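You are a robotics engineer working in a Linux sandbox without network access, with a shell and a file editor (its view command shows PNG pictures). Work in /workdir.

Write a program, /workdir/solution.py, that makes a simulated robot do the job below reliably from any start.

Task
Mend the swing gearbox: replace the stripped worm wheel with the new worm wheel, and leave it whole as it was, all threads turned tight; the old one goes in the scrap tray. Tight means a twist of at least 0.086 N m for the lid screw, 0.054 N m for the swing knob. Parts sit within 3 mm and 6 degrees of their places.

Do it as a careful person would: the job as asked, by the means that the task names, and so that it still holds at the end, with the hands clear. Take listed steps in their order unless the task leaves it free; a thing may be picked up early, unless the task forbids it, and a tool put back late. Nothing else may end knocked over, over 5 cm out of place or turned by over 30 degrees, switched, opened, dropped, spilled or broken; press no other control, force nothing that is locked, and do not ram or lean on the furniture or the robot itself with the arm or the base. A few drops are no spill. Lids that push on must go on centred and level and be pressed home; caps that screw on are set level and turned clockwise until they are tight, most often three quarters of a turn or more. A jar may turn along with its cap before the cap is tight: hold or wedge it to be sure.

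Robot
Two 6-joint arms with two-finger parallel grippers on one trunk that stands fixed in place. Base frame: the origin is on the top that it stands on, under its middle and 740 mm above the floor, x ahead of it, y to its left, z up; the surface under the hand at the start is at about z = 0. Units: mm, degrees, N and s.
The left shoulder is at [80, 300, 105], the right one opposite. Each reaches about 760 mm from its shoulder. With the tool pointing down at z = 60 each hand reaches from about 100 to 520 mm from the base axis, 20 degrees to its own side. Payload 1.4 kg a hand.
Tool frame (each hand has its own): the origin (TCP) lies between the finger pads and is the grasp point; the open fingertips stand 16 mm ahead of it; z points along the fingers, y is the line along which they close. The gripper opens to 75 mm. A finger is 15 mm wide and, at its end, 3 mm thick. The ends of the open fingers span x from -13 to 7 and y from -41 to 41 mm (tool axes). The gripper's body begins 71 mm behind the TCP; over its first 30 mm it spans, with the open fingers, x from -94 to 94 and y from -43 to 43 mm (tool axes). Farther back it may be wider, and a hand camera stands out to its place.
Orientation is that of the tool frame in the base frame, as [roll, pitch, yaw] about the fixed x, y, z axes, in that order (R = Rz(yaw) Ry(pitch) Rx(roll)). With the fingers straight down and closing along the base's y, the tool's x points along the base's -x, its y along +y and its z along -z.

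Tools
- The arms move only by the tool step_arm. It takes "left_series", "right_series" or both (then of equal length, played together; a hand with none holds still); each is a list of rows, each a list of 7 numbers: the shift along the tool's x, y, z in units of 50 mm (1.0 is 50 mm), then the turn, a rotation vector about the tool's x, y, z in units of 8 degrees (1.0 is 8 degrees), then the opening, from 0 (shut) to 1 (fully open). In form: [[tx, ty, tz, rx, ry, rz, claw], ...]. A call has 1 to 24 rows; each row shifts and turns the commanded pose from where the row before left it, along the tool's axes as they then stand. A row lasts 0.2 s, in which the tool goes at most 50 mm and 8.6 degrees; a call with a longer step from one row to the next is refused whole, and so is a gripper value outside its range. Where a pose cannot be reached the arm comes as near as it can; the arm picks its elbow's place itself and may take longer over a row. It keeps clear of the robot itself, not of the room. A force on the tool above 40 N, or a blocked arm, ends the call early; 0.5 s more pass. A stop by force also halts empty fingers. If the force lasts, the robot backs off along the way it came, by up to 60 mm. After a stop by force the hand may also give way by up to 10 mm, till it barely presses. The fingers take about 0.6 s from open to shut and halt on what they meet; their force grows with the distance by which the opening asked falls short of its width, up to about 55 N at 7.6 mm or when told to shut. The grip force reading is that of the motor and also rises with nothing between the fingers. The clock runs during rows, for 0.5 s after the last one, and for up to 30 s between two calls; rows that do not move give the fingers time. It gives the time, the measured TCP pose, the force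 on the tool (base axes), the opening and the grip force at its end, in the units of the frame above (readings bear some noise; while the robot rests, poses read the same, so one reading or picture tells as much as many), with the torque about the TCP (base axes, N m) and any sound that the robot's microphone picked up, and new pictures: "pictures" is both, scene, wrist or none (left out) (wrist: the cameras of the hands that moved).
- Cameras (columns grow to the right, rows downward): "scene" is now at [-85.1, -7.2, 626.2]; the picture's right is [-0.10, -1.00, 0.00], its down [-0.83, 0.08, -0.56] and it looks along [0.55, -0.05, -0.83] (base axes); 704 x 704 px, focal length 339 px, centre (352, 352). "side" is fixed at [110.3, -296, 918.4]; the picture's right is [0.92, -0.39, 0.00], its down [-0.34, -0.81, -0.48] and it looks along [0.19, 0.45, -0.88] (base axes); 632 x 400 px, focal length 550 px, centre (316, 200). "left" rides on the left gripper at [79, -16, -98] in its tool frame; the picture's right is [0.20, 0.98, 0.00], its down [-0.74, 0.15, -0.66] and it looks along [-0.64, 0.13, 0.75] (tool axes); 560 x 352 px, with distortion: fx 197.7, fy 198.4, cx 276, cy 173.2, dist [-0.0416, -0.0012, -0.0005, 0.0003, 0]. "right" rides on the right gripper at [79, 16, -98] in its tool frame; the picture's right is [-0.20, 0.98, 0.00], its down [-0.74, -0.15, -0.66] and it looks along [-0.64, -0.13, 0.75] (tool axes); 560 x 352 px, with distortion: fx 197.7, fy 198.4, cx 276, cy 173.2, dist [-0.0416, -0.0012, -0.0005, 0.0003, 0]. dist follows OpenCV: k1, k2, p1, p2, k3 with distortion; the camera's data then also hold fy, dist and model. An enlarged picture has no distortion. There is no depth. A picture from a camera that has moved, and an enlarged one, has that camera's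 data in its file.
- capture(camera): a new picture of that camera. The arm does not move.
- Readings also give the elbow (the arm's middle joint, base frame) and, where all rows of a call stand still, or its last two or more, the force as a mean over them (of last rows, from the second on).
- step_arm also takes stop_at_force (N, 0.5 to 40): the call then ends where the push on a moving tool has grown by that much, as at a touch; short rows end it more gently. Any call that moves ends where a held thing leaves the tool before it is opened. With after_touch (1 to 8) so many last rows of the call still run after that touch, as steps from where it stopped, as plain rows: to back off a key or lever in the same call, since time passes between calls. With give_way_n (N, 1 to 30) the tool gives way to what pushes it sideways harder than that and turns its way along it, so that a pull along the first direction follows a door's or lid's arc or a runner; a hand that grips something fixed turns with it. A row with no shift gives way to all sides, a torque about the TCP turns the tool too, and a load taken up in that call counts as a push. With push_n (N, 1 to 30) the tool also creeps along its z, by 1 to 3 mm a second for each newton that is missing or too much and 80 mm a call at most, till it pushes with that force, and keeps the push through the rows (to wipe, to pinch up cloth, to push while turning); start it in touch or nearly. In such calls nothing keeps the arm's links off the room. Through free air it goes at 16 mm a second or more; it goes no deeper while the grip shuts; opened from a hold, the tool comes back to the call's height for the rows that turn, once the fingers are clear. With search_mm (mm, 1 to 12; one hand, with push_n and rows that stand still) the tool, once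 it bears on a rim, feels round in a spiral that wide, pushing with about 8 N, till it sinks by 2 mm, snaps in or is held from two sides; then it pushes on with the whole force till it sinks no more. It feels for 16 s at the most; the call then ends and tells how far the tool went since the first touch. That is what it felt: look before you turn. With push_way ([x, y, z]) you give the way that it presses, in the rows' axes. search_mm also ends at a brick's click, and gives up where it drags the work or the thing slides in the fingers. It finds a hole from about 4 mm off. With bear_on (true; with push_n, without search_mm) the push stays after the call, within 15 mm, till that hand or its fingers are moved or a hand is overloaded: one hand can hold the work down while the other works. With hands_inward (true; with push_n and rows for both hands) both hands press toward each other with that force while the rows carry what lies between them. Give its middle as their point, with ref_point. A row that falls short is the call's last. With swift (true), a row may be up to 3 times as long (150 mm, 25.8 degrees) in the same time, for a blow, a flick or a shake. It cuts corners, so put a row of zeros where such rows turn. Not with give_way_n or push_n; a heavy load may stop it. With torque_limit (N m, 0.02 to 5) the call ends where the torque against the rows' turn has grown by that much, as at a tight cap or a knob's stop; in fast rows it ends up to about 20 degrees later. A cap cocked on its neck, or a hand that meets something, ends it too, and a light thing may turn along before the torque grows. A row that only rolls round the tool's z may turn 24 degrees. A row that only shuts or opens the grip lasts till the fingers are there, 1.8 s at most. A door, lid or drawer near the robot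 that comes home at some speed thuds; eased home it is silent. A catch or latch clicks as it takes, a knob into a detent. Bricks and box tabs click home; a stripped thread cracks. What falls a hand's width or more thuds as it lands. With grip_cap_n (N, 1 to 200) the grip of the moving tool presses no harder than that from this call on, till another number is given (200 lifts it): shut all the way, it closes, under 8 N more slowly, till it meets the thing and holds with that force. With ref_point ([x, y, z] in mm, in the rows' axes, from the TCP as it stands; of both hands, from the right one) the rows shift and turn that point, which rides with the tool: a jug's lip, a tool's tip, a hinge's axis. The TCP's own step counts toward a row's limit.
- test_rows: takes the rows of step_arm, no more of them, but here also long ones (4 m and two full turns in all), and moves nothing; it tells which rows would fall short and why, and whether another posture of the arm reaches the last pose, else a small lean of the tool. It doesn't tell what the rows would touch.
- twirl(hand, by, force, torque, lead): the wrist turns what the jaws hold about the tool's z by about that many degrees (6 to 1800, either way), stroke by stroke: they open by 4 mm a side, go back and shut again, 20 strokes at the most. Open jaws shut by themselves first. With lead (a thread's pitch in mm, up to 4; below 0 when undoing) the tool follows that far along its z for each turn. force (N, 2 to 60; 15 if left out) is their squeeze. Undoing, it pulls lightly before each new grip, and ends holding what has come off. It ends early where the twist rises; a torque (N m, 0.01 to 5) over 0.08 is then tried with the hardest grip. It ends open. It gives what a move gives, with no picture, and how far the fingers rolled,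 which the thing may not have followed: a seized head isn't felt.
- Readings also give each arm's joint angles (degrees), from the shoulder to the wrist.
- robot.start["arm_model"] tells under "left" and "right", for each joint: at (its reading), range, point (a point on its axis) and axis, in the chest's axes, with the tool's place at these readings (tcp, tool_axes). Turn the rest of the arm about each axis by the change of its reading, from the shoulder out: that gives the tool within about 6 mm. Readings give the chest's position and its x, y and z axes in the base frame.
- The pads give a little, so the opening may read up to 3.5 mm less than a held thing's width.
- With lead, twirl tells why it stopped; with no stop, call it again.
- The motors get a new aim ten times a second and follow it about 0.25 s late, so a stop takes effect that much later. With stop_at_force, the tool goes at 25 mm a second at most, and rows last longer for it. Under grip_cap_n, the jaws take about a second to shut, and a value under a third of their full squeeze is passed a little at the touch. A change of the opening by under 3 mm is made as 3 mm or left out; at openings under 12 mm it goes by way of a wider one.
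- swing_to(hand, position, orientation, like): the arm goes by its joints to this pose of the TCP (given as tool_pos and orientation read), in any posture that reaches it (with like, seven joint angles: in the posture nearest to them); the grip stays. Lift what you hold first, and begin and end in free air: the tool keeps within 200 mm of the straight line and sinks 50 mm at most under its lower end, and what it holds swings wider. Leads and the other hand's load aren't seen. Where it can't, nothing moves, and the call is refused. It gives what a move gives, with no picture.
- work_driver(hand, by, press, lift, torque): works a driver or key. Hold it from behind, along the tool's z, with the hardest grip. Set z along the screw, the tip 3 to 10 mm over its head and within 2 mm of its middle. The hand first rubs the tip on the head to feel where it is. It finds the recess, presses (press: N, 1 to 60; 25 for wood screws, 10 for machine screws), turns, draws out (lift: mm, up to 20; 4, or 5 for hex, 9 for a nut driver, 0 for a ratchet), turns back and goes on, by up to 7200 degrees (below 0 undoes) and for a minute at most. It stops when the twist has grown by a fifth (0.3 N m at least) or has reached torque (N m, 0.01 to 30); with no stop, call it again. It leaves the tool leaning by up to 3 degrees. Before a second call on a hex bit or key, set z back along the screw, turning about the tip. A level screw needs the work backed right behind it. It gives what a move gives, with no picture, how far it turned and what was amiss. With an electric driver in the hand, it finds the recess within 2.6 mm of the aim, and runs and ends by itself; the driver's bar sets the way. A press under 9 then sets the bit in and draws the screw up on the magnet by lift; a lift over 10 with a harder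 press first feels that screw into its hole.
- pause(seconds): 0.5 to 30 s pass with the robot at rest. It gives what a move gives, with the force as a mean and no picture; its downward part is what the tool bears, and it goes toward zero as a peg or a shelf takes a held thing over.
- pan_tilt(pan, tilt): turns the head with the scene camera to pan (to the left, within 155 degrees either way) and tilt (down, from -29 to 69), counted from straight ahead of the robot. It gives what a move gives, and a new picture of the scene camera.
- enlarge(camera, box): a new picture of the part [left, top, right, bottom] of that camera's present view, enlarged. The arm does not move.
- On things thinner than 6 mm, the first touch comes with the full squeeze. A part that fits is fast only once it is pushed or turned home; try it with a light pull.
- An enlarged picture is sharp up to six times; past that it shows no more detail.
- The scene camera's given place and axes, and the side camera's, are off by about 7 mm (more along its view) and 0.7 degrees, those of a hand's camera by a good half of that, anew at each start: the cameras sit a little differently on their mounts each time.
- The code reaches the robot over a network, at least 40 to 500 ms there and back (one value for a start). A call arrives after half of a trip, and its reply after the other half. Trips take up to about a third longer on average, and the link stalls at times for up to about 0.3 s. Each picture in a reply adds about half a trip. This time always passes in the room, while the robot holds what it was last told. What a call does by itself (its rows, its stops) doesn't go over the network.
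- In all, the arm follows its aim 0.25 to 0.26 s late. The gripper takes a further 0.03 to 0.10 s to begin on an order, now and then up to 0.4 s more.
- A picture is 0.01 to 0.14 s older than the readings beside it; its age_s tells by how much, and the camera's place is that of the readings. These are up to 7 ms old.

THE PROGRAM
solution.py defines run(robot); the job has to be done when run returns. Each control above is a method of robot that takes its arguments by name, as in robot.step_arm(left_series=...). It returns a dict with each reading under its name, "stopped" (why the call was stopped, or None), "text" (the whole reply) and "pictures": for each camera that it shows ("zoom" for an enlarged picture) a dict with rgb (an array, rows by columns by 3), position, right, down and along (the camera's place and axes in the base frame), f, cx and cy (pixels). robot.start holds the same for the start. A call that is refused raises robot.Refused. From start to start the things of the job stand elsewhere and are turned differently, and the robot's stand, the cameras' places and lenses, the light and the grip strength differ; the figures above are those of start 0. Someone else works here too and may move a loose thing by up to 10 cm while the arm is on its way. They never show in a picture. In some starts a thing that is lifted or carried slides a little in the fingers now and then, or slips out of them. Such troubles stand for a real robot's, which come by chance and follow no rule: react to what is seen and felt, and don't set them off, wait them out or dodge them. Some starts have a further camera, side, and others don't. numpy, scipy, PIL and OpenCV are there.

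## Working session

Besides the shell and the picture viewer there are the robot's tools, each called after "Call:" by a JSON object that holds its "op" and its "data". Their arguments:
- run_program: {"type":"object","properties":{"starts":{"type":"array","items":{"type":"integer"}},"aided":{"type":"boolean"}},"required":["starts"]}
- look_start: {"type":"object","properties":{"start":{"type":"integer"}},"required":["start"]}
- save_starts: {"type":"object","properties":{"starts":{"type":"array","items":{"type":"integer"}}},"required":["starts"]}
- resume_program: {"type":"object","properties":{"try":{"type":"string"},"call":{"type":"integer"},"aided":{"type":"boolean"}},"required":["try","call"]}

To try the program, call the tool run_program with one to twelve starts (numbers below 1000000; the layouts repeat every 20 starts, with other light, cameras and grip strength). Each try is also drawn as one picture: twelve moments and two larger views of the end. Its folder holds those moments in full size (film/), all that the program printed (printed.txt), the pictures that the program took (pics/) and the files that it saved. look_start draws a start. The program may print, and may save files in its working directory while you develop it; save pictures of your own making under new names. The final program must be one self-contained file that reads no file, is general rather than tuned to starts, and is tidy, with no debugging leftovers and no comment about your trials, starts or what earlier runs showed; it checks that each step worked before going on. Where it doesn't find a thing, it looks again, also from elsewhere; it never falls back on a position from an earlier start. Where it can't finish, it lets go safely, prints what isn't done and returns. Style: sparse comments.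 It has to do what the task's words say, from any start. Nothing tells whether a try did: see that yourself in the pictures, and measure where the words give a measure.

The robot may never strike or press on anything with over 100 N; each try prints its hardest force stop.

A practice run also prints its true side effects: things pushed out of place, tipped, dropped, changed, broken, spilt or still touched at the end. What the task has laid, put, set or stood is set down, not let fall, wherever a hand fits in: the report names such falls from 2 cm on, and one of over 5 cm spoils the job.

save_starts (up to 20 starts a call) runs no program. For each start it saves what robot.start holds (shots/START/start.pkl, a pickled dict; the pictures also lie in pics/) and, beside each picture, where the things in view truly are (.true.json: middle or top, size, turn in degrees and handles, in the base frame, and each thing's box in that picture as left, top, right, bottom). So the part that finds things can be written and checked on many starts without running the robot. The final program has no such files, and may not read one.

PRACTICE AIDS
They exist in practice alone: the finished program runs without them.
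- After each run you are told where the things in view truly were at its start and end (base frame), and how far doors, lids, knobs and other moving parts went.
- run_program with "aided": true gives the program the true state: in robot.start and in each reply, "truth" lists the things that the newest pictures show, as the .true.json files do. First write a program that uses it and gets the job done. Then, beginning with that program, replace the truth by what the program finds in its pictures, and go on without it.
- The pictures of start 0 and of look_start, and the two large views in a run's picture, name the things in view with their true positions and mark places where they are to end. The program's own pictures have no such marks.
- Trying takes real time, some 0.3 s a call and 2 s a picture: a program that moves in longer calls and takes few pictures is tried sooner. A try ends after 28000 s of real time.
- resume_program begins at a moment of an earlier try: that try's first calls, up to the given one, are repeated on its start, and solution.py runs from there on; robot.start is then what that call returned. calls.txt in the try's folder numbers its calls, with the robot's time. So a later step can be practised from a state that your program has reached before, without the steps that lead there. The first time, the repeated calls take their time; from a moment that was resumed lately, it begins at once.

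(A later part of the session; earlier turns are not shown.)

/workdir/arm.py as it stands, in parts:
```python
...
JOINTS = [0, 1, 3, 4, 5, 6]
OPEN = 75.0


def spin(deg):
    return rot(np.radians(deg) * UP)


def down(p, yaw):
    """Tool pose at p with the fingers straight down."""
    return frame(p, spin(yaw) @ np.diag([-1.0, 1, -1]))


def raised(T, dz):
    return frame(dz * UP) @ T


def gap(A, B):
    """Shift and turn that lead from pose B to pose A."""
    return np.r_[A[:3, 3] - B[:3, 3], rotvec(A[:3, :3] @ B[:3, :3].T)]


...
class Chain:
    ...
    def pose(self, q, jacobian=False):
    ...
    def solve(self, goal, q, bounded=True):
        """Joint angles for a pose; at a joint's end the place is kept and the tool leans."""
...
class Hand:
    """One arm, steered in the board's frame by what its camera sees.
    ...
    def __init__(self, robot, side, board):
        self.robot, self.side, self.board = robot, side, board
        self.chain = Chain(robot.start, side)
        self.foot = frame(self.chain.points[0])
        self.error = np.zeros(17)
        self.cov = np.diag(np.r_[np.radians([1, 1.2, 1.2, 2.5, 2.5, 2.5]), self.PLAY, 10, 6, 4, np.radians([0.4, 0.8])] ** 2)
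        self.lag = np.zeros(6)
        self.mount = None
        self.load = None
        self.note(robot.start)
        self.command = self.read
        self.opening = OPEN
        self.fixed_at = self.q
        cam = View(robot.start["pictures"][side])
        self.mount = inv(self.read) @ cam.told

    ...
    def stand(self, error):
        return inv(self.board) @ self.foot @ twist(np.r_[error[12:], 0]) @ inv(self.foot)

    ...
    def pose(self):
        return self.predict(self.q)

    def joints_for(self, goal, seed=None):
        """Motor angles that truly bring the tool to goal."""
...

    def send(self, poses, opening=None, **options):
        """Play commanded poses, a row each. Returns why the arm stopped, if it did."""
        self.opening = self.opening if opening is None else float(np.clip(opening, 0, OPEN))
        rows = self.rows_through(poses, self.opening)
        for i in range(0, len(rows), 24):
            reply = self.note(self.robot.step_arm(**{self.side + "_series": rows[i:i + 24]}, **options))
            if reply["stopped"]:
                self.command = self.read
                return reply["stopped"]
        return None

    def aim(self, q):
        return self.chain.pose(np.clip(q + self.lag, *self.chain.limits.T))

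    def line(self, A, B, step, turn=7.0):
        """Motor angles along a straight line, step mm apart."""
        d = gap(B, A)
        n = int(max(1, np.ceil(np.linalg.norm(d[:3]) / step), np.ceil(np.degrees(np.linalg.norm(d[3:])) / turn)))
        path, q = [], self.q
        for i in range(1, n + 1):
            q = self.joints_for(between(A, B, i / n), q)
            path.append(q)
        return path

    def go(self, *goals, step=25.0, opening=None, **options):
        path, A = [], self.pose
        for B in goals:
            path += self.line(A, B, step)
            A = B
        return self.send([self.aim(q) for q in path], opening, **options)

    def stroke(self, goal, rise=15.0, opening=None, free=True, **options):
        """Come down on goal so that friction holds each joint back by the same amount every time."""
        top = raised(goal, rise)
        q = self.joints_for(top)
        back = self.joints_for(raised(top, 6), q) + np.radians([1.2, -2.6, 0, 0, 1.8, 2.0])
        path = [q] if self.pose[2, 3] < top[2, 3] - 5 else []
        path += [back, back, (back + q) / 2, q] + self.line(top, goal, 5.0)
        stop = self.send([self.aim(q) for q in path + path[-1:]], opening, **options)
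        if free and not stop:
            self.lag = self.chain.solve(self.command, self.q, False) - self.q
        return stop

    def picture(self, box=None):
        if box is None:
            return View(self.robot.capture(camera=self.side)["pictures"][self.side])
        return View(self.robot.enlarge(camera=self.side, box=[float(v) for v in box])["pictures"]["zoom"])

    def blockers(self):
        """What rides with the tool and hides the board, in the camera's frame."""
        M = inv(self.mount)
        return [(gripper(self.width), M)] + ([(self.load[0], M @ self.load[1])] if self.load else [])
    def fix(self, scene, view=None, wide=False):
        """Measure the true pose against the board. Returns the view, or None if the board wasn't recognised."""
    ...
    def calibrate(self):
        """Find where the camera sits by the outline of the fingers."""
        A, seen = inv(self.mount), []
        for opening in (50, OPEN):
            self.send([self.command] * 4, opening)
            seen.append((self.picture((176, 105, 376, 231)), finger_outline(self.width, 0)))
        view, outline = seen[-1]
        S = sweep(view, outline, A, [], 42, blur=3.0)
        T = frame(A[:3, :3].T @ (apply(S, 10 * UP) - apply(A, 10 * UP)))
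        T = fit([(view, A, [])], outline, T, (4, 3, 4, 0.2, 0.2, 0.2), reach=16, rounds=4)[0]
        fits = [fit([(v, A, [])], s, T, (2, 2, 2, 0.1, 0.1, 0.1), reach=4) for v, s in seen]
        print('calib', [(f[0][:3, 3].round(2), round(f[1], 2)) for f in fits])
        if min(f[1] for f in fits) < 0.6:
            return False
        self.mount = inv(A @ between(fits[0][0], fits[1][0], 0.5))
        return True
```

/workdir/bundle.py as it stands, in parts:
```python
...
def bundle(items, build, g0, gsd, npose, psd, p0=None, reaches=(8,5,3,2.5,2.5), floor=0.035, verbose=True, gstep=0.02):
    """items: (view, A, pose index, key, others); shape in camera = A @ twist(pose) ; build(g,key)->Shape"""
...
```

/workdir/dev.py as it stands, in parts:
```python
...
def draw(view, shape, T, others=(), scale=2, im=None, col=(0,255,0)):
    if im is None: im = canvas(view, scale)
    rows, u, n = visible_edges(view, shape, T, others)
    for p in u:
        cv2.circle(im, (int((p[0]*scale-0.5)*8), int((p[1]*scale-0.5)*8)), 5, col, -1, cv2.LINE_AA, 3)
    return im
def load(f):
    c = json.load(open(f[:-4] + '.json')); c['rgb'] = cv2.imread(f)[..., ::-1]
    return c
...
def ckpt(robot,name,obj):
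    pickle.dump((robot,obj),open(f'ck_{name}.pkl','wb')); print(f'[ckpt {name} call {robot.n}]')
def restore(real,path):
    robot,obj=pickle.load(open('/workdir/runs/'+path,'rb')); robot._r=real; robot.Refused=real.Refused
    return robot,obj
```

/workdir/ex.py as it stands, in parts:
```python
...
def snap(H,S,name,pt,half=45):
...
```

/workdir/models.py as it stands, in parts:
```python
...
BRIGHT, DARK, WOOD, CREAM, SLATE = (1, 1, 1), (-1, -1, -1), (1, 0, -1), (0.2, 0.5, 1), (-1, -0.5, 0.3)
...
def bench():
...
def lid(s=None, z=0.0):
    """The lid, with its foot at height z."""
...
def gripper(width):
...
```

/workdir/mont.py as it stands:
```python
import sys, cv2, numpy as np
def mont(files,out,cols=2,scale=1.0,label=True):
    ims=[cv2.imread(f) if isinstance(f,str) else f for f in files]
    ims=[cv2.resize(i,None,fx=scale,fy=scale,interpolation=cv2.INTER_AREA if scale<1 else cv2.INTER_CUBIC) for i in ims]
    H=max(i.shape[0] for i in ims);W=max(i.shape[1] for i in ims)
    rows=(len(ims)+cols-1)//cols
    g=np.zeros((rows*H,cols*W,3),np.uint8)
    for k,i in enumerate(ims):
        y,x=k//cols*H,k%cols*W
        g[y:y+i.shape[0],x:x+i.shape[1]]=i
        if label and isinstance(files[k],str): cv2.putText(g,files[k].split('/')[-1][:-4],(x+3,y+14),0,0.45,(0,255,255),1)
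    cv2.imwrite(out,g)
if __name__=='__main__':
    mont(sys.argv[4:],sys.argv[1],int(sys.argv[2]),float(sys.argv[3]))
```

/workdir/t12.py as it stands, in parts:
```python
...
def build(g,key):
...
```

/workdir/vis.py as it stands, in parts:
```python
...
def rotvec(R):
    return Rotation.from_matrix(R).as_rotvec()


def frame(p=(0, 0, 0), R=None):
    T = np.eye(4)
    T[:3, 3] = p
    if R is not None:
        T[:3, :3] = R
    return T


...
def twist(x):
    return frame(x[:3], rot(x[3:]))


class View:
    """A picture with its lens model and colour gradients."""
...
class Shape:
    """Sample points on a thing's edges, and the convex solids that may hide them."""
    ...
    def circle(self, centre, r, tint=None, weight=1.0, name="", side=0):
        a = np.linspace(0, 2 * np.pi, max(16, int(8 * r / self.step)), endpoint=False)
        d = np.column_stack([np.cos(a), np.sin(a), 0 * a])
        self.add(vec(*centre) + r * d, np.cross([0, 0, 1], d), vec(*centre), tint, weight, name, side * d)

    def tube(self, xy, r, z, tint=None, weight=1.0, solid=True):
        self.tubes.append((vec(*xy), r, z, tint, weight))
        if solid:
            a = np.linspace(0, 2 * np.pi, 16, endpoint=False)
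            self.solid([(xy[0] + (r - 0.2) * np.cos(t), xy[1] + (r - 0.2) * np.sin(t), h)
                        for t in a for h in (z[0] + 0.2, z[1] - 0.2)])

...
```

View /tmp/m1.png

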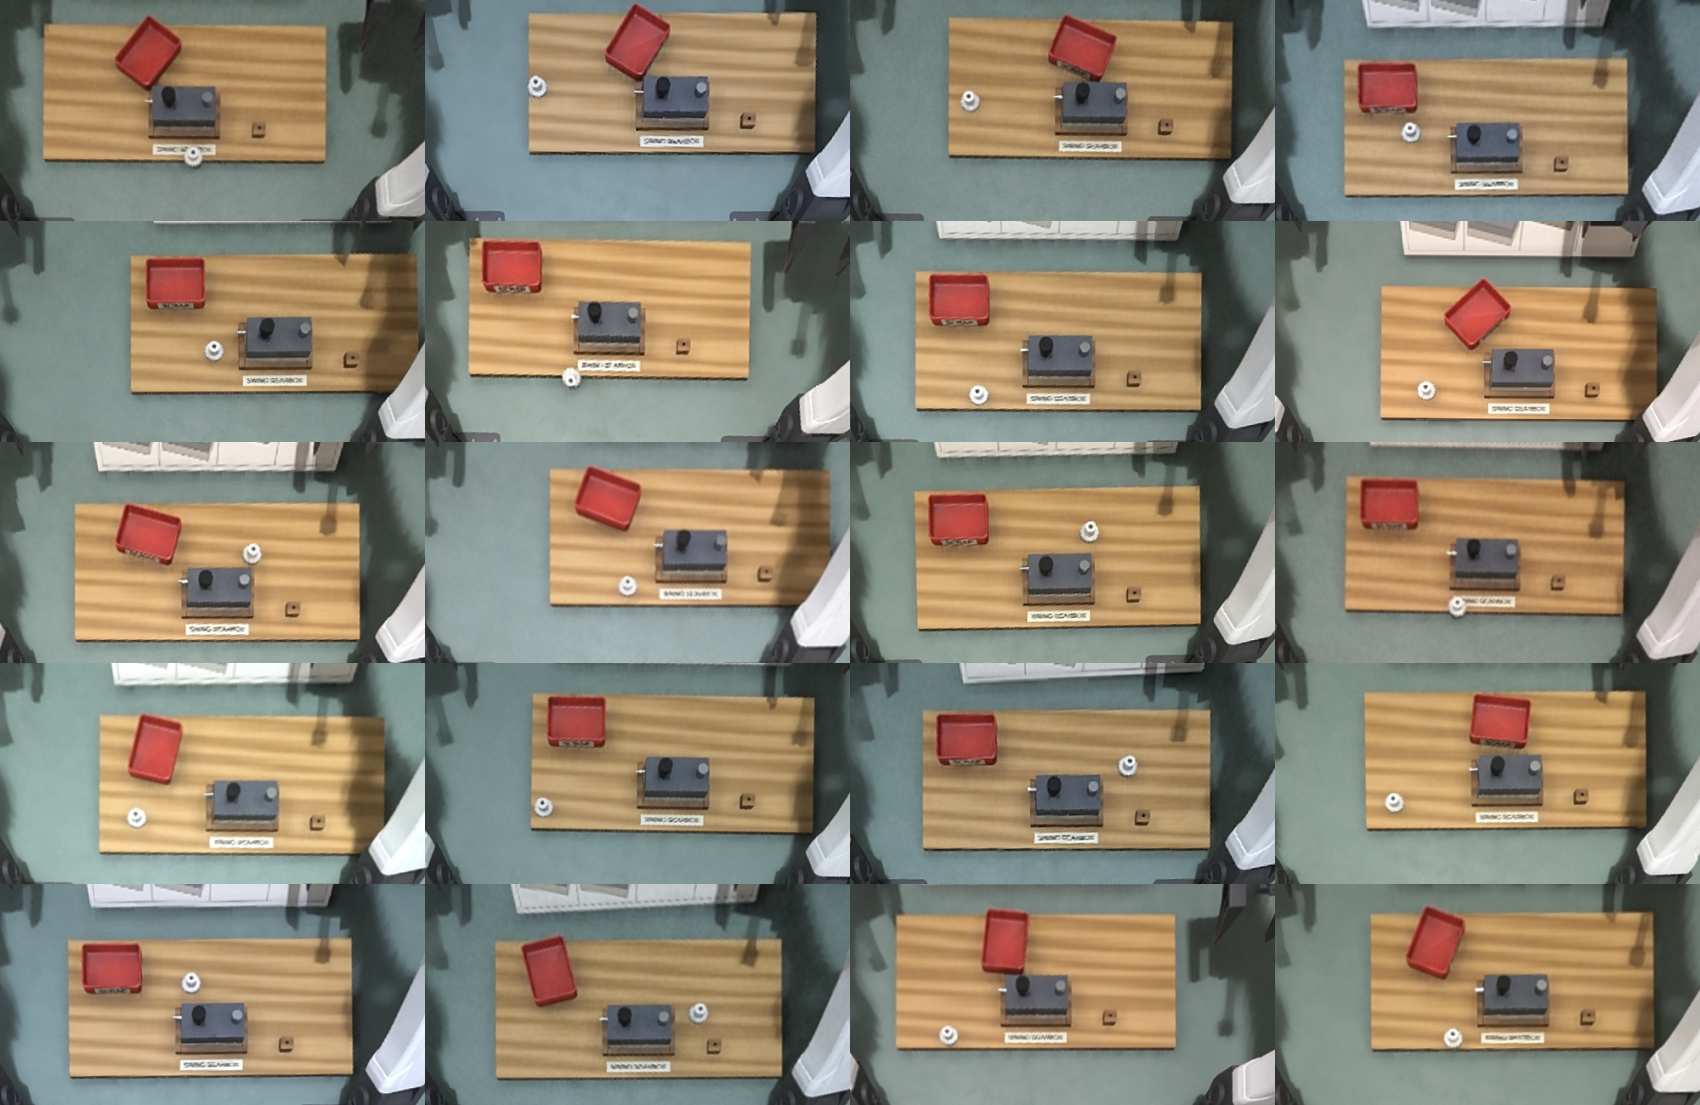

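```bash
cd /workdir && cp arm.py arm_v1.py && python3 - <<'EOF'
s=open('arm.py').read()
s=s.replace('''def down(p, yaw):
    """Tool pose at p with the fingers straight down."""
    return frame(p, spin(yaw) @ np.diag([-1.0, 1, -1]))
''','''def down(p, yaw, pitch=0.0):
    """Tool pose at p with the fingers down, pitched about their closing line."""
    return frame(p, spin(yaw) @ FLIP @ rot(vec(0, np.radians(pitch), 0)))
''')
s=s.replace("OPEN = 75.0\n","OPEN = 75.0\nFLIP = np.diag([-1.0, 1, -1])\n")
s=s.replace('''        self.lag = np.zeros(6)
''','''        self.slack = np.radians([0.35, 1.25, 0.65, 0.45, 0.55, 0.65])
        self.sag = np.radians([0, -0.25, -0.1, 0, -0.1, 0])
        self.lag = self.sag + self.slack * [-1, 1, 1, -1, -1, -1]
''')
a=s.index("    def aim(self, q):"); b=s.index("    def picture(self")
s=s[:a]+'''    def aim(self, q):
        return self.chain.pose(np.clip(q, *self.chain.limits.T))

    def bearing(self, p):
        """Yaw at which the wrist's roll is in the middle of its range."""
        d = np.asarray(p)[:2] - (inv(self.board) @ self.foot)[:2, 3]
        return np.degrees(np.arctan2(d[1], d[0]))

    def split(self, T):
        """Place, yaw and lean of a tool pose."""
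        R, mid = T[:3, :3] @ FLIP, self.bearing(T[:3, 3])
        yaw = mid + wrap(np.degrees(np.arctan2(R[1, 0] - R[0, 1], R[0, 0] + R[1, 1])) - mid)
        return np.r_[T[:3, 3], yaw, np.degrees(rotvec(R @ spin(-yaw)))[:2]]

    def trace(self, poses):
        path = [self.q]
        for T in poses:
            path.append(self.joints_for(T, path[-1]))
        return path[1:]

    def line(self, A, B, step):
        a, b = self.split(A), self.split(B)
        n = int(max(1, np.ceil(np.linalg.norm((b - a)[:3]) / step), np.ceil(np.linalg.norm((b - a)[3:]) / 7)))
        return [frame(c[:3], rot(np.radians([*c[4:], 0])) @ spin(c[3]) @ FLIP) for c in np.linspace(a, b, n + 1)[1:]]

    def follow(self, poses, opening=None, free=True, **options):
        """Pass through true poses, with each joint's aim ahead of it by its friction."""
        path = np.array([self.q] + self.trace(poses))
        way = np.clip(np.diff(path, axis=0) / np.radians(0.1), -1, 1)
        stop = self.send([self.aim(q) for q in path[1:] + self.sag + self.slack * way], opening, **options)
        if free and not stop and len(way) > 2:
            ran = (np.abs(way[-3:].sum(0)) > 2.9) & (np.abs(path[-1] - path[-4]) > 0.01)
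            miss = np.clip(path[-1] - self.q, -0.012, 0.012) * ran
            self.sag = self.sag + 0.3 * miss
            self.slack = np.maximum(self.slack + 0.2 * miss * way[-1], 0)
        return stop

    def go(self, *goals, step=25.0, **options):
        stops = [self.pose, *goals]
        return self.follow([T for A, B in zip(stops, goals) for T in self.line(A, B, step)], **options)

    def stroke(self, goal, rise=15.0, opening=None):
        """Come down on goal so that friction holds each joint back by the same amount every time."""
        top = raised(goal, rise)
        q = self.joints_for(top)
        back = self.joints_for(raised(top, 6), q) + np.radians([1.2, -2.6, 0, 0, 1.8, 2.0])
        if self.pose[2, 3] < top[2, 3] - 3:
            self.go(top, step=8, opening=opening)
        path = [back, back, (back + q) / 2, q] + self.trace(self.line(top, goal, 5.0))
        stop = self.send([self.aim(q + self.lag) for q in path + path[-1:]], opening)
        if not stop:
            self.lag = self.chain.solve(self.command, self.q, False) - self.q
        return stop

    def sink(self, goal, step=3.0, **options):
        """Carry a stroke on downward."""
        path = self.trace(self.line(self.pose, goal, step))
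        return self.send([self.aim(q + self.lag) for q in path], **options)

    def jaws(self, opening, force=None):
        """Move the fingers, with the joints' aims set where the arm stands."""
        options = {"grip_cap_n": force} if force else {}
        return self.send([self.aim(self.q + self.sag)] * 2 + [self.aim(self.q + self.sag)], opening, **options)

'''+s[b:]
s=s.replace('''def spin(deg):''','''def wrap(deg):
    return (deg + 180) % 360 - 180


def spin(deg):''')
s=s.replace('''        options = {"grip_cap_n": force} if force else {}
        return self.send([self.aim(self.q + self.sag)] * 2 + [self.aim(self.q + self.sag)], opening, **options)
''','''        self.send([self.aim(self.q + self.sag)])
        return self.send([self.command], opening, **({"grip_cap_n": force} if force else {}))
''')
s=s.replace("        print('calib', [(f[0][:3, 3].round(2), round(f[1], 2)) for f in fits])\n","")
open('arm.py','w').write(s)
EOF
cat > solution.py <<'EOF'
import sys
sys.path.insert(0,'/workdir')
from ex import *
def run(real):
    robot,H=restore(real,'016_start7/ck_lidup.pkl')
    H.slack = np.radians([0.35, 1.25, 0.65, 0.45, 0.55, 0.65]); H.sag = np.radians([0, -0.25, -0.1, 0, -0.1, 0])
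    B=bench(); h='right'
    def go(T,**k):
        H.go(T,**k); p=H.pose; ok=H.fix(B) is not None; e=gap(H.pose,T); print('go',T[:3,3],'err',e[:3],np.degrees(e[3:]),'inn',gap(H.pose,p)[:3],round(H.share,2))
    P=(100,-150)
    go(down((*P,115),90))
    H.stroke(down((*P,45),90)); H.sink(down((*P,28),90))
    H.jaws(75); go(down((*P,90),90))
    snap(H,B,'lid0',(100,-144,25),70)
    go(down((*P,90),0)); snap(H,B,'lid1',(100,-144,25),70)
    for i,yaw in enumerate((-50,20,90,130)):
        go(down((50,-110,70),yaw)); snap(H,B,f'knob{i}',(50,-110,25),28)
    go(down((50,-110,120),90))
    go(down((105,76,110),90)); snap(H,B,'tray0',(105,76,20),75)
    go(down((105,76,100),-20)); snap(H,B,'tray1',(105,76,20),75)
    go(down((105,76,100),140)); snap(H,B,'tray2',(105,76,20),75)
    go(down((-28,166,110),140))
    for i,yaw in enumerate((160,110,50,-20)):
        go(down((-28,166,65),yaw)); snap(H,B,f'wheel{i}',(-28,166,22),28)
    print(np.degrees(H.slack),np.degrees(H.sag))
    go(down((-28,166,120),0)); go(down((-3,24,110),0))
    ckpt(robot,'open',H)
EOF
```

```text
(no output)
```

Call:
{"op": "resume_program", "data": {"try": "016_start7", "call": 397, "aided": true}}

```text
start 7: the program ran to its end; ended at 791 s after 66 calls; force stops 0; side effects: none; picture: runs/018_start7/film.png
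truly, at the start (base frame, mm): new worm wheel middle [192.0, 71.0, 23.0], turned -81.0 degrees; gearbox lid middle [220.0, -95.0, 43.0], turned -90.0 degrees; lid screw middle [220.0, -133.0, 55.0], turned -90.0 degrees; swing knob middle [217.0, -71.0, 69.0], turned -90.0 degrees; scrap top [325.0, -19.0, 16.0], turned -46.0 degrees; gearbox leaflet middle [545.0, -95.0, 133.0], turned -90.0 degrees; gearbox board middle [265.0, -95.0, 13.0], turned -90.0 degrees; gearbox housing middle [220.0, -88.0, 40.0], turned -90.0 degrees; scrap tray middle [325.0, -19.0, 23.0], turned -46.0 degrees
truly, at the end (base frame, mm): crank gear middle [217.0, -96.0, 27.0], turned -94.0 degrees; new worm wheel middle [192.0, 71.0, 23.0], turned -81.0 degrees; gearbox lid middle [318.0, -239.0, 22.0], turned -90.0 degrees; lid screw middle [318.0, -276.0, 35.0], turned 170.0 degrees; swing knob middle [270.0, -205.0, 25.0], turned 6.0 degrees; stripped worm wheel middle [217.0, -71.0, 37.0], turned -94.0 degrees; scrap top [325.0, -19.0, 16.0], turned -46.0 degrees; gearbox housing middle [219.0, -88.0, 40.0], turned -90.0 degrees; gearbox board middle [265.0, -95.0, 13.0], turned -90.0 degrees; scrap tray middle [325.0, -19.0, 23.0], turned -46.0 degrees; gearbox leaflet middle [545.0, -95.0, 133.0], turned -90.0 degrees
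go [ 100. -150.  115.] err [ 1.99  1.82 -2.95] [0.05 0.98 0.02] inn [ 1.81 -0.24 -0.23] 0.87
go [ 100. -150.   90.] err [0.78 1.06 1.22] [ 0.28  0.1  -0.28] inn [-3.14 -1.19  0.34] 0.92
go [ 100. -150.   90.] err [ 0.82  4.52 -0.47] [0.61 0.47 1.16] inn [2.86 2.3  0.21] 0.83
go [  50. -110.   70.] err [-1.02  2.21  4.35] [0.55 0.41 0.91] inn [ 0.79 -0.31 -0.42] 0.93
go [  50. -110.   70.] err [-5.21 -0.74 -2.3 ] [-0.42  1.83  0.51] inn [-0.07 -2.36 -0.51] 0.87
go [  50. -110.   70.] err [-0.26  1.39  3.26] [ 0.27  0.21 -1.04] inn [-0.69 -0.4   0.18] 0.88
go [  50. -110.   70.] err [1.32 0.54 3.66] [ 0.45 -0.21 -0.4 ] inn [0.11 1.07 0.13] 0.93
go [  50. -110.  120.] err [-0.24 -1.9  -4.09] [-0.28  1.53 -0.71] inn [-1.55 -0.89 -0.21] 0.88
go [105.  76. 110.] err [-3.65  2.39  2.65] [ 1.98 -0.39  0.08] inn [-0.53  0.24 -0.42] 0.95
go [105.  76. 100.] err [-3.13  4.09 -2.25] [0.34 1.52 0.72] inn [ 0.18  3.37 -0.49] 0.8
go [105.  76. 100.] err [-0.74 -1.6  -1.39] [0.08 1.05 1.1 ] inn [ 2.9   0.06 -0.55] 0.84
go [-28. 166. 110.] err [-5.02 -1.76  4.11] [ 0.48  0.87 -1.07] inn [-1.41 -1.89  0.92] 0.97
go [-28. 166.  65.] err [-0.06 -1.56  0.75] [-0.2   1.03  0.31] inn [1.67 2.45 0.32] 0.95
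go [-28. 166.  65.] err [-4.69 -2.79  0.83] [-0.23  1.2  -0.66] inn [-3.99 -3.44 -0.17] 0.98
go [-28. 166.  65.] err [-3.23  0.75  1.37] [0.48 0.97 0.56] inn [-1.44 -1.19  0.51] 0.71
go [-28. 166.  65.] err [-1.24  2.67 -0.93] [0.56 0.33 0.28] inn [ 1.04  2.54 -1.45] 0.83
[0.21 1.24 0.6  0.58 0.69 1.77] [-0.2  -0.69  1.42 -1.35  0.11  0.53]
go [-28. 166. 120.] err [ 2.22 -1.26 -0.  ] [ 2.12 -0.71  1.06] inn [ 0.67 -3.78 -0.39] 0.87
go [ -3.  24. 110.] err [-0.7   1.16  3.  ] [ 0.79 -0.03  0.22] inn [0.58 2.6  0.42] 0.9
[ckpt open call 463]
```

```bash
cd /workdir && R=$(ls -d runs/018*); python3 mont.py /tmp/m1.png 3 1 $R/z_knob0.png $R/z_knob1.png $R/z_knob2.png $R/z_wheel0.png $R/z_wheel1.png $R/z_wheel3.png $R/z_tray0.png $R/z_tray1.png $R/z_lid0.png
```

```text
(no output)
```

View /tmp/m1.png

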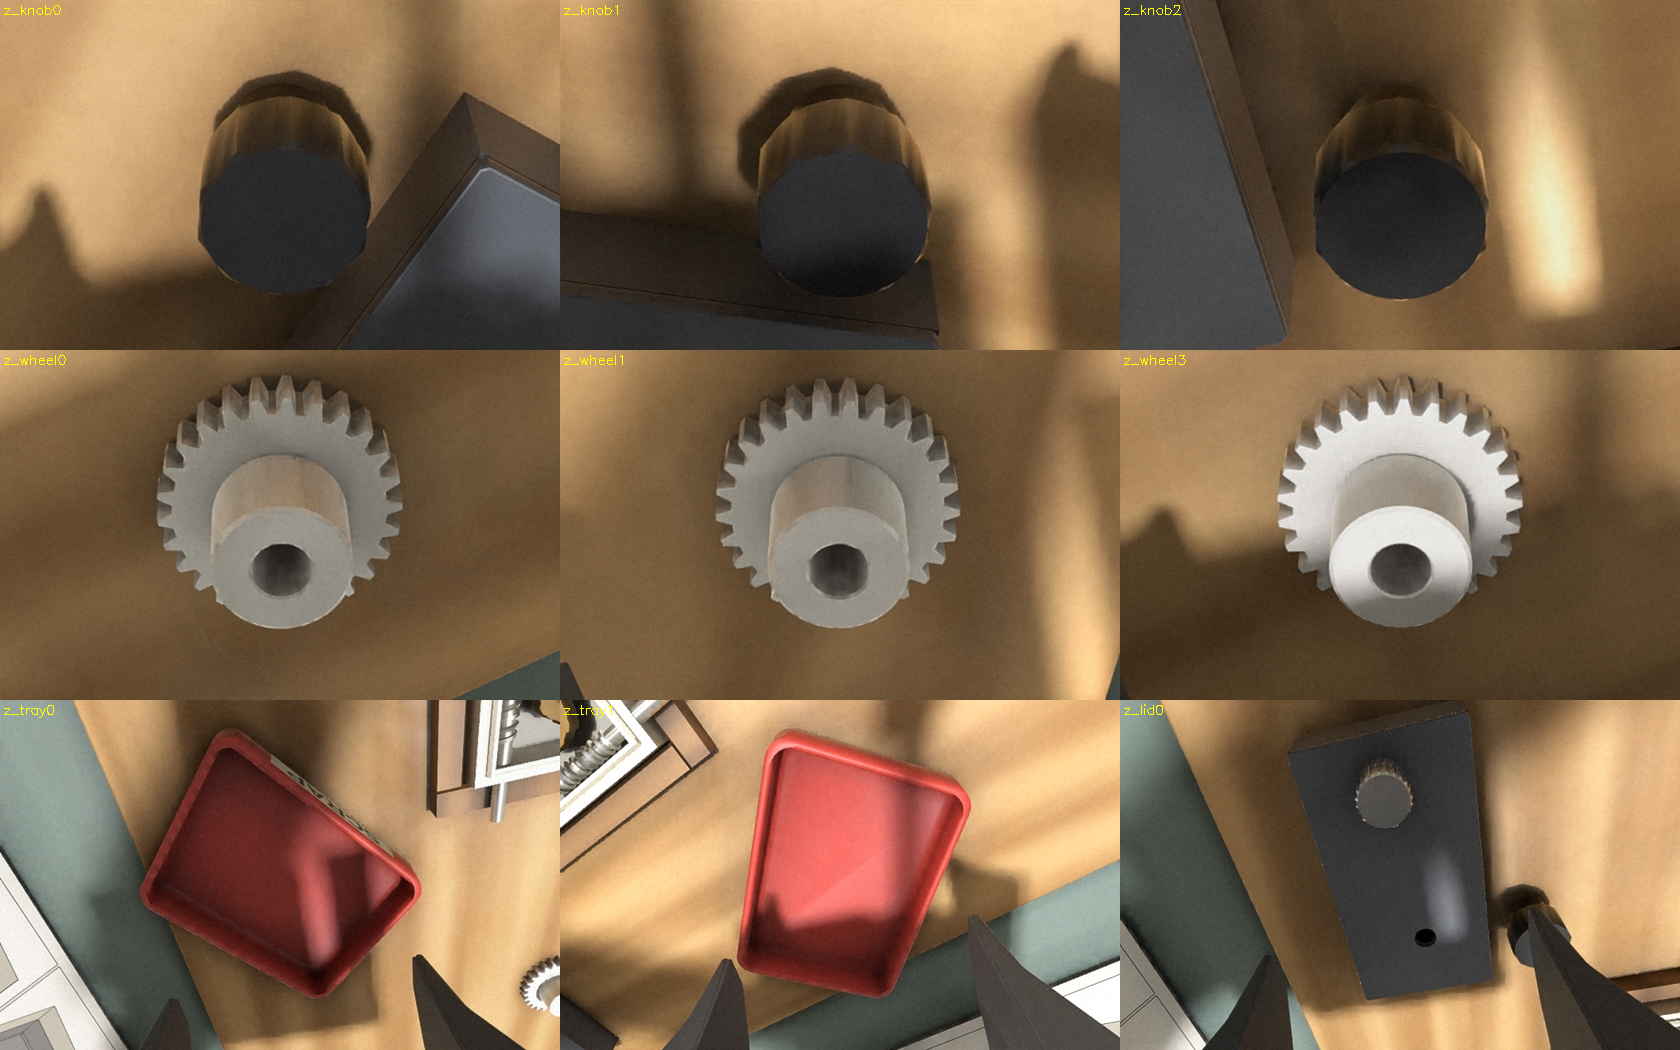

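```bash
cd /workdir && cat > solution.py <<'EOF'
import sys
sys.path.insert(0,'/workdir')
from ex import *
def run(robot):
    r=robot.start
    G=np.array([t['centre'] for t in r['truth'] if t['name']=='gearbox lid'][0])*[1,1,0]
    H=Hand(robot,'right',frame(G)); h='right'
    S=lid(bench(),32.5)
    b=H.bearing((0,0))
    H.go(down((0,-60,125),b)); H.fix(S,wide=True)
    H.calibrate(); H.fix(S)
    for P in ((0,-30,110),):
        q0=H.joints_for(down(P,b)); out=[]
        d=np.radians([3,-3,-3,3,3,3])
        for s in (1,-1,1,-1):
            H.send([H.aim(q0-s*d),H.aim(q0-s*d),H.aim(q0-s*d),H.aim(q0-s*d*2/3),H.aim(q0-s*d/3),H.aim(q0),H.aim(q0)])
            lag=q0-H.q
            v=H.fix(S); tool=v.pose@inv(H.mount)
            if not out: st=H.stand(H.error)
            out.append((lag,H.chain.solve(inv(st)@tool,H.q,False)-H.q))
        o=np.degrees(np.array(out))
        sg=np.sign(d)
        print('slack',(o[0,0]-o[1,0])/2*sg,(o[2,0]-o[3,0])/2*sg,'sag',o[:,0].mean(0))
        print('play ',(o[0,1]-o[1,1])/2*sg,(o[2,1]-o[3,1])/2*sg,'off',o[:,1].mean(0))
EOF
python3 - <<'EOF'
s=open('/workdir/arm.py').read()
a=s.index("        stop = self.send([self.aim(q) for q in path[1:] + self.sag"); b=s.index("    def go(self")
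s=s[:a]+"        return self.send([self.aim(q) for q in path[1:] + self.sag + self.slack * way], opening, **options)\n\n"+s[b:]
s=s.replace("opening=None, free=True, **options):\n        \"\"\"Pass","opening=None, **options):\n        \"\"\"Pass")
open('/workdir/arm.py','w').write(s)
EOF
```

```text
(no output)
```

Call:
{"op": "run_program", "data": {"starts": [1,3,4,11], "aided": true}}

```text
start 1: the program ran to its end; ended at 16 s after 15 calls; force stops 0; side effects: none; picture: runs/019_start1/film.png
truly, at the start (base frame, mm): new worm wheel middle [303.0, 138.0, 23.0], turned -99.0 degrees; gearbox lid middle [270.0, -95.0, 43.0], turned -90.0 degrees; lid screw middle [270.0, -133.0, 55.0], turned -90.0 degrees; swing knob middle [267.0, -71.0, 69.0], turned -90.0 degrees; scrap top [373.0, -34.0, 16.0], turned -31.0 degrees; gearbox board middle [315.0, -95.0, 13.0], turned -90.0 degrees; gearbox housing middle [270.0, -88.0, 40.0], turned -90.0 degrees; gearbox leaflet middle [595.0, -95.0, 133.0], turned -90.0 degrees; scrap tray middle [373.0, -34.0, 23.0], turned -31.0 degrees
truly, at the end (base frame, mm): new worm wheel middle [303.0, 138.0, 23.0], turned -99.0 degrees; gearbox lid middle [270.0, -95.0, 43.0], turned -90.0 degrees; lid screw middle [270.0, -133.0, 55.0], turned -90.0 degrees; swing knob middle [267.0, -71.0, 69.0], turned -90.0 degrees; scrap top [373.0, -34.0, 16.0], turned -31.0 degrees; gearbox housing middle [270.0, -88.0, 40.0], turned -90.0 degrees; gearbox board middle [315.0, -95.0, 13.0], turned -90.0 degrees; scrap tray middle [373.0, -34.0, 23.0], turned -31.0 degrees; gearbox leaflet middle [595.0, -95.0, 133.0], turned -90.0 degrees
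slack [0.42 0.55 1.03 0.41 0.68 0.77] [0.36 0.9  0.71 0.41 0.52 0.56] sag [-0.03 -0.22  0.11 -0.27  0.04 -0.13]
play  [-0.19 -0.07  0.01 -0.07 -0.03  0.03] [-0.2  -0.06 -0.02 -0.12 -0.09 -0.09] off [-0.19  0.28  0.09  1.47 -0.71 -0.99]

start 3: the program ran to its end; ended at 20 s after 15 calls; force stops 0; side effects: none; picture: runs/019_start3/film.png
truly, at the start (base frame, mm): new worm wheel middle [251.0, 86.0, 23.0], turned -56.0 degrees; gearbox lid middle [220.0, -45.0, 43.0], turned -90.0 degrees; lid screw middle [220.0, -83.0, 55.0], turned -90.0 degrees; swing knob middle [217.0, -21.0, 69.0], turned -90.0 degrees; scrap top [325.0, 125.0, 16.0], turned -90.0 degrees; scrap tray middle [325.0, 125.0, 23.0], turned -90.0 degrees; gearbox leaflet middle [545.0, -45.0, 133.0], turned -90.0 degrees; gearbox board middle [265.0, -45.0, 13.0], turned -90.0 degrees; gearbox housing middle [220.0, -38.0, 40.0], turned -90.0 degrees
truly, at the end (base frame, mm): new worm wheel middle [251.0, 86.0, 23.0], turned -56.0 degrees; gearbox lid middle [220.0, -45.0, 43.0], turned -90.0 degrees; lid screw middle [220.0, -83.0, 55.0], turned -90.0 degrees; swing knob middle [217.0, -21.0, 69.0], turned -90.0 degrees; scrap top [325.0, 125.0, 16.0], turned -90.0 degrees; gearbox housing middle [220.0, -38.0, 40.0], turned -90.0 degrees; gearbox board middle [265.0, -45.0, 13.0], turned -90.0 degrees; scrap tray middle [325.0, 125.0, 23.0], turned -90.0 degrees; gearbox leaflet middle [545.0, -45.0, 133.0], turned -90.0 degrees
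slack [0.18 1.11 0.54 0.26 0.49 0.53] [0.2  0.98 0.64 0.53 0.5  0.55] sag [ 0.   -0.25 -0.   -0.11 -0.03  0.09]
play  [-0.17  0.01 -0.01 -0.07 -0.08 -0.06] [-0.14 -0.01  0.15  0.11 -0.02  0.01] off [-1.44  1.39 -1.45  0.27 -3.14 -0.84]

start 4: the program ran to its end; ended at 22 s after 15 calls; force stops 0; side effects: none; picture: runs/019_start4/film.png
truly, at the start (base frame, mm): new worm wheel middle [262.0, -40.0, 23.0], turned 175.0 degrees; gearbox lid middle [270.0, -145.0, 43.0], turned -90.0 degrees; lid screw middle [270.0, -183.0, 55.0], turned -90.0 degrees; swing knob middle [267.0, -121.0, 69.0], turned -90.0 degrees; scrap top [375.0, 25.0, 16.0], turned -90.0 degrees; gearbox board middle [315.0, -145.0, 13.0], turned -90.0 degrees; gearbox housing middle [270.0, -138.0, 40.0], turned -90.0 degrees; gearbox leaflet middle [595.0, -145.0, 133.0], turned -90.0 degrees; scrap tray middle [375.0, 25.0, 23.0], turned -90.0 degrees
truly, at the end (base frame, mm): new worm wheel middle [262.0, -40.0, 23.0], turned 175.0 degrees; gearbox lid middle [270.0, -145.0, 43.0], turned -90.0 degrees; lid screw middle [270.0, -183.0, 55.0], turned -90.0 degrees; swing knob middle [267.0, -121.0, 69.0], turned -90.0 degrees; scrap top [375.0, 25.0, 16.0], turned -90.0 degrees; gearbox housing middle [270.0, -138.0, 40.0], turned -90.0 degrees; gearbox board middle [315.0, -145.0, 13.0], turned -90.0 degrees; scrap tray middle [375.0, 25.0, 23.0], turned -90.0 degrees; gearbox leaflet middle [595.0, -145.0, 133.0], turned -90.0 degrees
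slack [0.27 0.68 0.88 0.57 0.7  0.57] [0.35 0.83 0.62 0.35 0.8  0.75] sag [-0.03 -0.02 -0.12 -0.15  0.03 -0.09]
play  [-0.16 -0.02 -0.02 -0.07 -0.03  0.04] [-0.17 -0.01 -0.01 -0.1  -0.05  0.07] off [-0.48  0.52 -0.77  0.81  1.38  0.34]

start 11: the program ran to its end; ended at 16 s after 15 calls; force stops 0; side effects: none; picture: runs/019_start11/film.png
truly, at the start (base frame, mm): new worm wheel middle [200.0, 3.0, 23.0], turned 131.0 degrees; gearbox lid middle [270.0, -45.0, 43.0], turned -90.0 degrees; lid screw middle [270.0, -83.0, 55.0], turned -90.0 degrees; swing knob middle [267.0, -21.0, 69.0], turned -90.0 degrees; scrap top [375.0, 125.0, 16.0], turned -90.0 degrees; scrap tray middle [375.0, 125.0, 23.0], turned -90.0 degrees; gearbox board middle [315.0, -45.0, 13.0], turned -90.0 degrees; gearbox housing middle [270.0, -38.0, 40.0], turned -90.0 degrees; gearbox leaflet middle [595.0, -45.0, 133.0], turned -90.0 degrees
truly, at the end (base frame, mm): new worm wheel middle [200.0, 3.0, 23.0], turned 131.0 degrees; gearbox lid middle [270.0, -45.0, 43.0], turned -90.0 degrees; lid screw middle [270.0, -83.0, 55.0], turned -90.0 degrees; swing knob middle [267.0, -21.0, 69.0], turned -90.0 degrees; scrap top [375.0, 125.0, 16.0], turned -90.0 degrees; gearbox housing middle [270.0, -38.0, 40.0], turned -90.0 degrees; gearbox board middle [315.0, -45.0, 13.0], turned -90.0 degrees; scrap tray middle [375.0, 125.0, 23.0], turned -90.0 degrees; gearbox leaflet middle [595.0, -45.0, 133.0], turned -90.0 degrees
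slack [0.52 0.6  0.98 0.46 0.51 0.62] [0.48 1.1  0.57 0.5  0.52 0.83] sag [ 0.07  0.13 -0.31  0.11  0.1   0.09]
play  [-0.19 -0.02 -0.08 -0.13 -0.09 -0.03] [-0.17 -0.05 -0.03 -0.13 -0.07 -0.06] off [-0.74  0.31  0.04  1.82 -0.39 -0.55]
```

```bash
cd /workdir && cat > t15.py <<'EOF'
from ex import *
from bundle import *
from mont import mont
ims=[]
def go(names,g0,build,files,T0,sd=1.0,reaches=(10,7,5,3,2.5),show=(0,1)):
    items=[]
    for f in files:
        v,z,_,w,m=pickle.load(open(f,'rb'))
        items.append((z,inv(z.pose)@T0,len(items),0,[(gripper(w),inv(z.told)@v.told@inv(m))]))
    b=lambda g,key:build(type('o',(),dict(zip(names,g))))
    g,P,sd=bundle(items,b,vec(*g0),np.full(len(g0),sd),len(items),(0.8,0.8,0.15,0.1,0.1,0.1),reaches=reaches)
    print(' '.join(f'{n}={a:.2f}' for n,a in zip(names,g))); print(P[:,:3].ravel())
    ims.extend(draw(items[i][0],b(g,0),items[i][1]@twist(P[i]),items[i][4],scale=1.4) for i in show)
def wheel(o):
    s=Shape(0.6)
    s.circle((0,0,20.8),o.hubr,name='hubtop'); s.tube((0,0),o.tub,(o.hub0,20.5)); s.circle((0,0,o.hub0),o.foot,name='hubfoot',side=1)
    s.circle((0,0,20.8),o.bore,name='bore',tint=DARK)
    return s
go('hubr tub hub0 foot bore'.split(),(8.4,8.5,7.8,8.5,3.9),wheel,[f'runs/018_start7/snap_wheel{i}.pkl' for i in range(4)],frame((-28,166,12)))
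def knob(o):
    s=Shape(0.6)
    s.circle((0,0,26),o.top,name='top',tint=SLATE); s.tube((0,0),o.tub,(o.h0,25)); s.circle((0,0,o.h0),o.tub,name='under',side=1)
    return s
go('top tub h0'.split(),(10.7,11.3,10),knob,[f'runs/018_start7/snap_knob{i}.pkl' for i in range(4)],frame((50,-110,12)))
# old format: knob in hand
import pickle
rgb,pose,f,c,k,zr,rel,zf,zc,HP,w=pickle.load(open('runs/013_start7/snap_knob_low.pkl','rb'))
z=View(dict(rgb=zr,f=zf[0],fy=zf[1],cx=zc[0],cy=zc[1],position=[0,0,0],right=[1,0,0],down=[0,1,0],along=[0,0,1])); z.pose=pose@rel
def knob2(o):
    s=Shape(0.6)
    s.circle((0,0,26),10.75,name='top',tint=SLATE); s.tube((0,0),11.3,(o.h0,25),weight=0); s.circle((0,0,o.h0),11.3,name='under',side=1)
    s.circle((0,0,0),o.stem,name='stem',side=1,tint=DARK); s.tube((0,0),o.stem,(0,o.h0),tint=DARK)
    return s
T0=frame((49.2,-107.4,21.3))
b=lambda g,key:knob2(type('o',(),dict(zip(['h0','stem'],g))))
g,P,sd=bundle([(z,inv(z.pose)@T0,0,0,[])],b,vec(10,7),vec(2,1),1,(1,1,0.3,0.5,0.5,0.1),reaches=(12,8,5,3)); print(g,P)
ims.append(draw(z,b(g,0),inv(z.pose)@T0@twist(P[0]),scale=1.4))
mont(ims,'/tmp/m1.png',2)
EOF
python3 t15.py | grep -v reach
```

```text
hubtop 448 0.54 -0.05; hubfoot 224 0.75 0.01; bore 204 0.88 -0.06; tube 336 0.82 0.04
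hubr=8.47 tub=9.07 hub0=7.61 foot=8.50 bore=3.85
[ 0.05  0.06 -0.    0.29  0.2   0.07  0.91 -1.92  0.05  0.09 -0.17 -0.12]
top 572 0.63 -0.03; under 272 0.24 0.03; tube 400 0.73 0.07
top=10.73 tub=11.20 h0=10.00
[ 0.36  0.63  0.15  0.    0.36  0.02  0.29  0.38 -0.1  -0.12  0.56 -0.08]
top 143 0.81 -0.02; under 69 0.42 -0.10; stem 45 0.89 -0.10
[12.48  7.32] [[ 0.37 -0.08 -0.28  0.    0.   -0.  ]]
```

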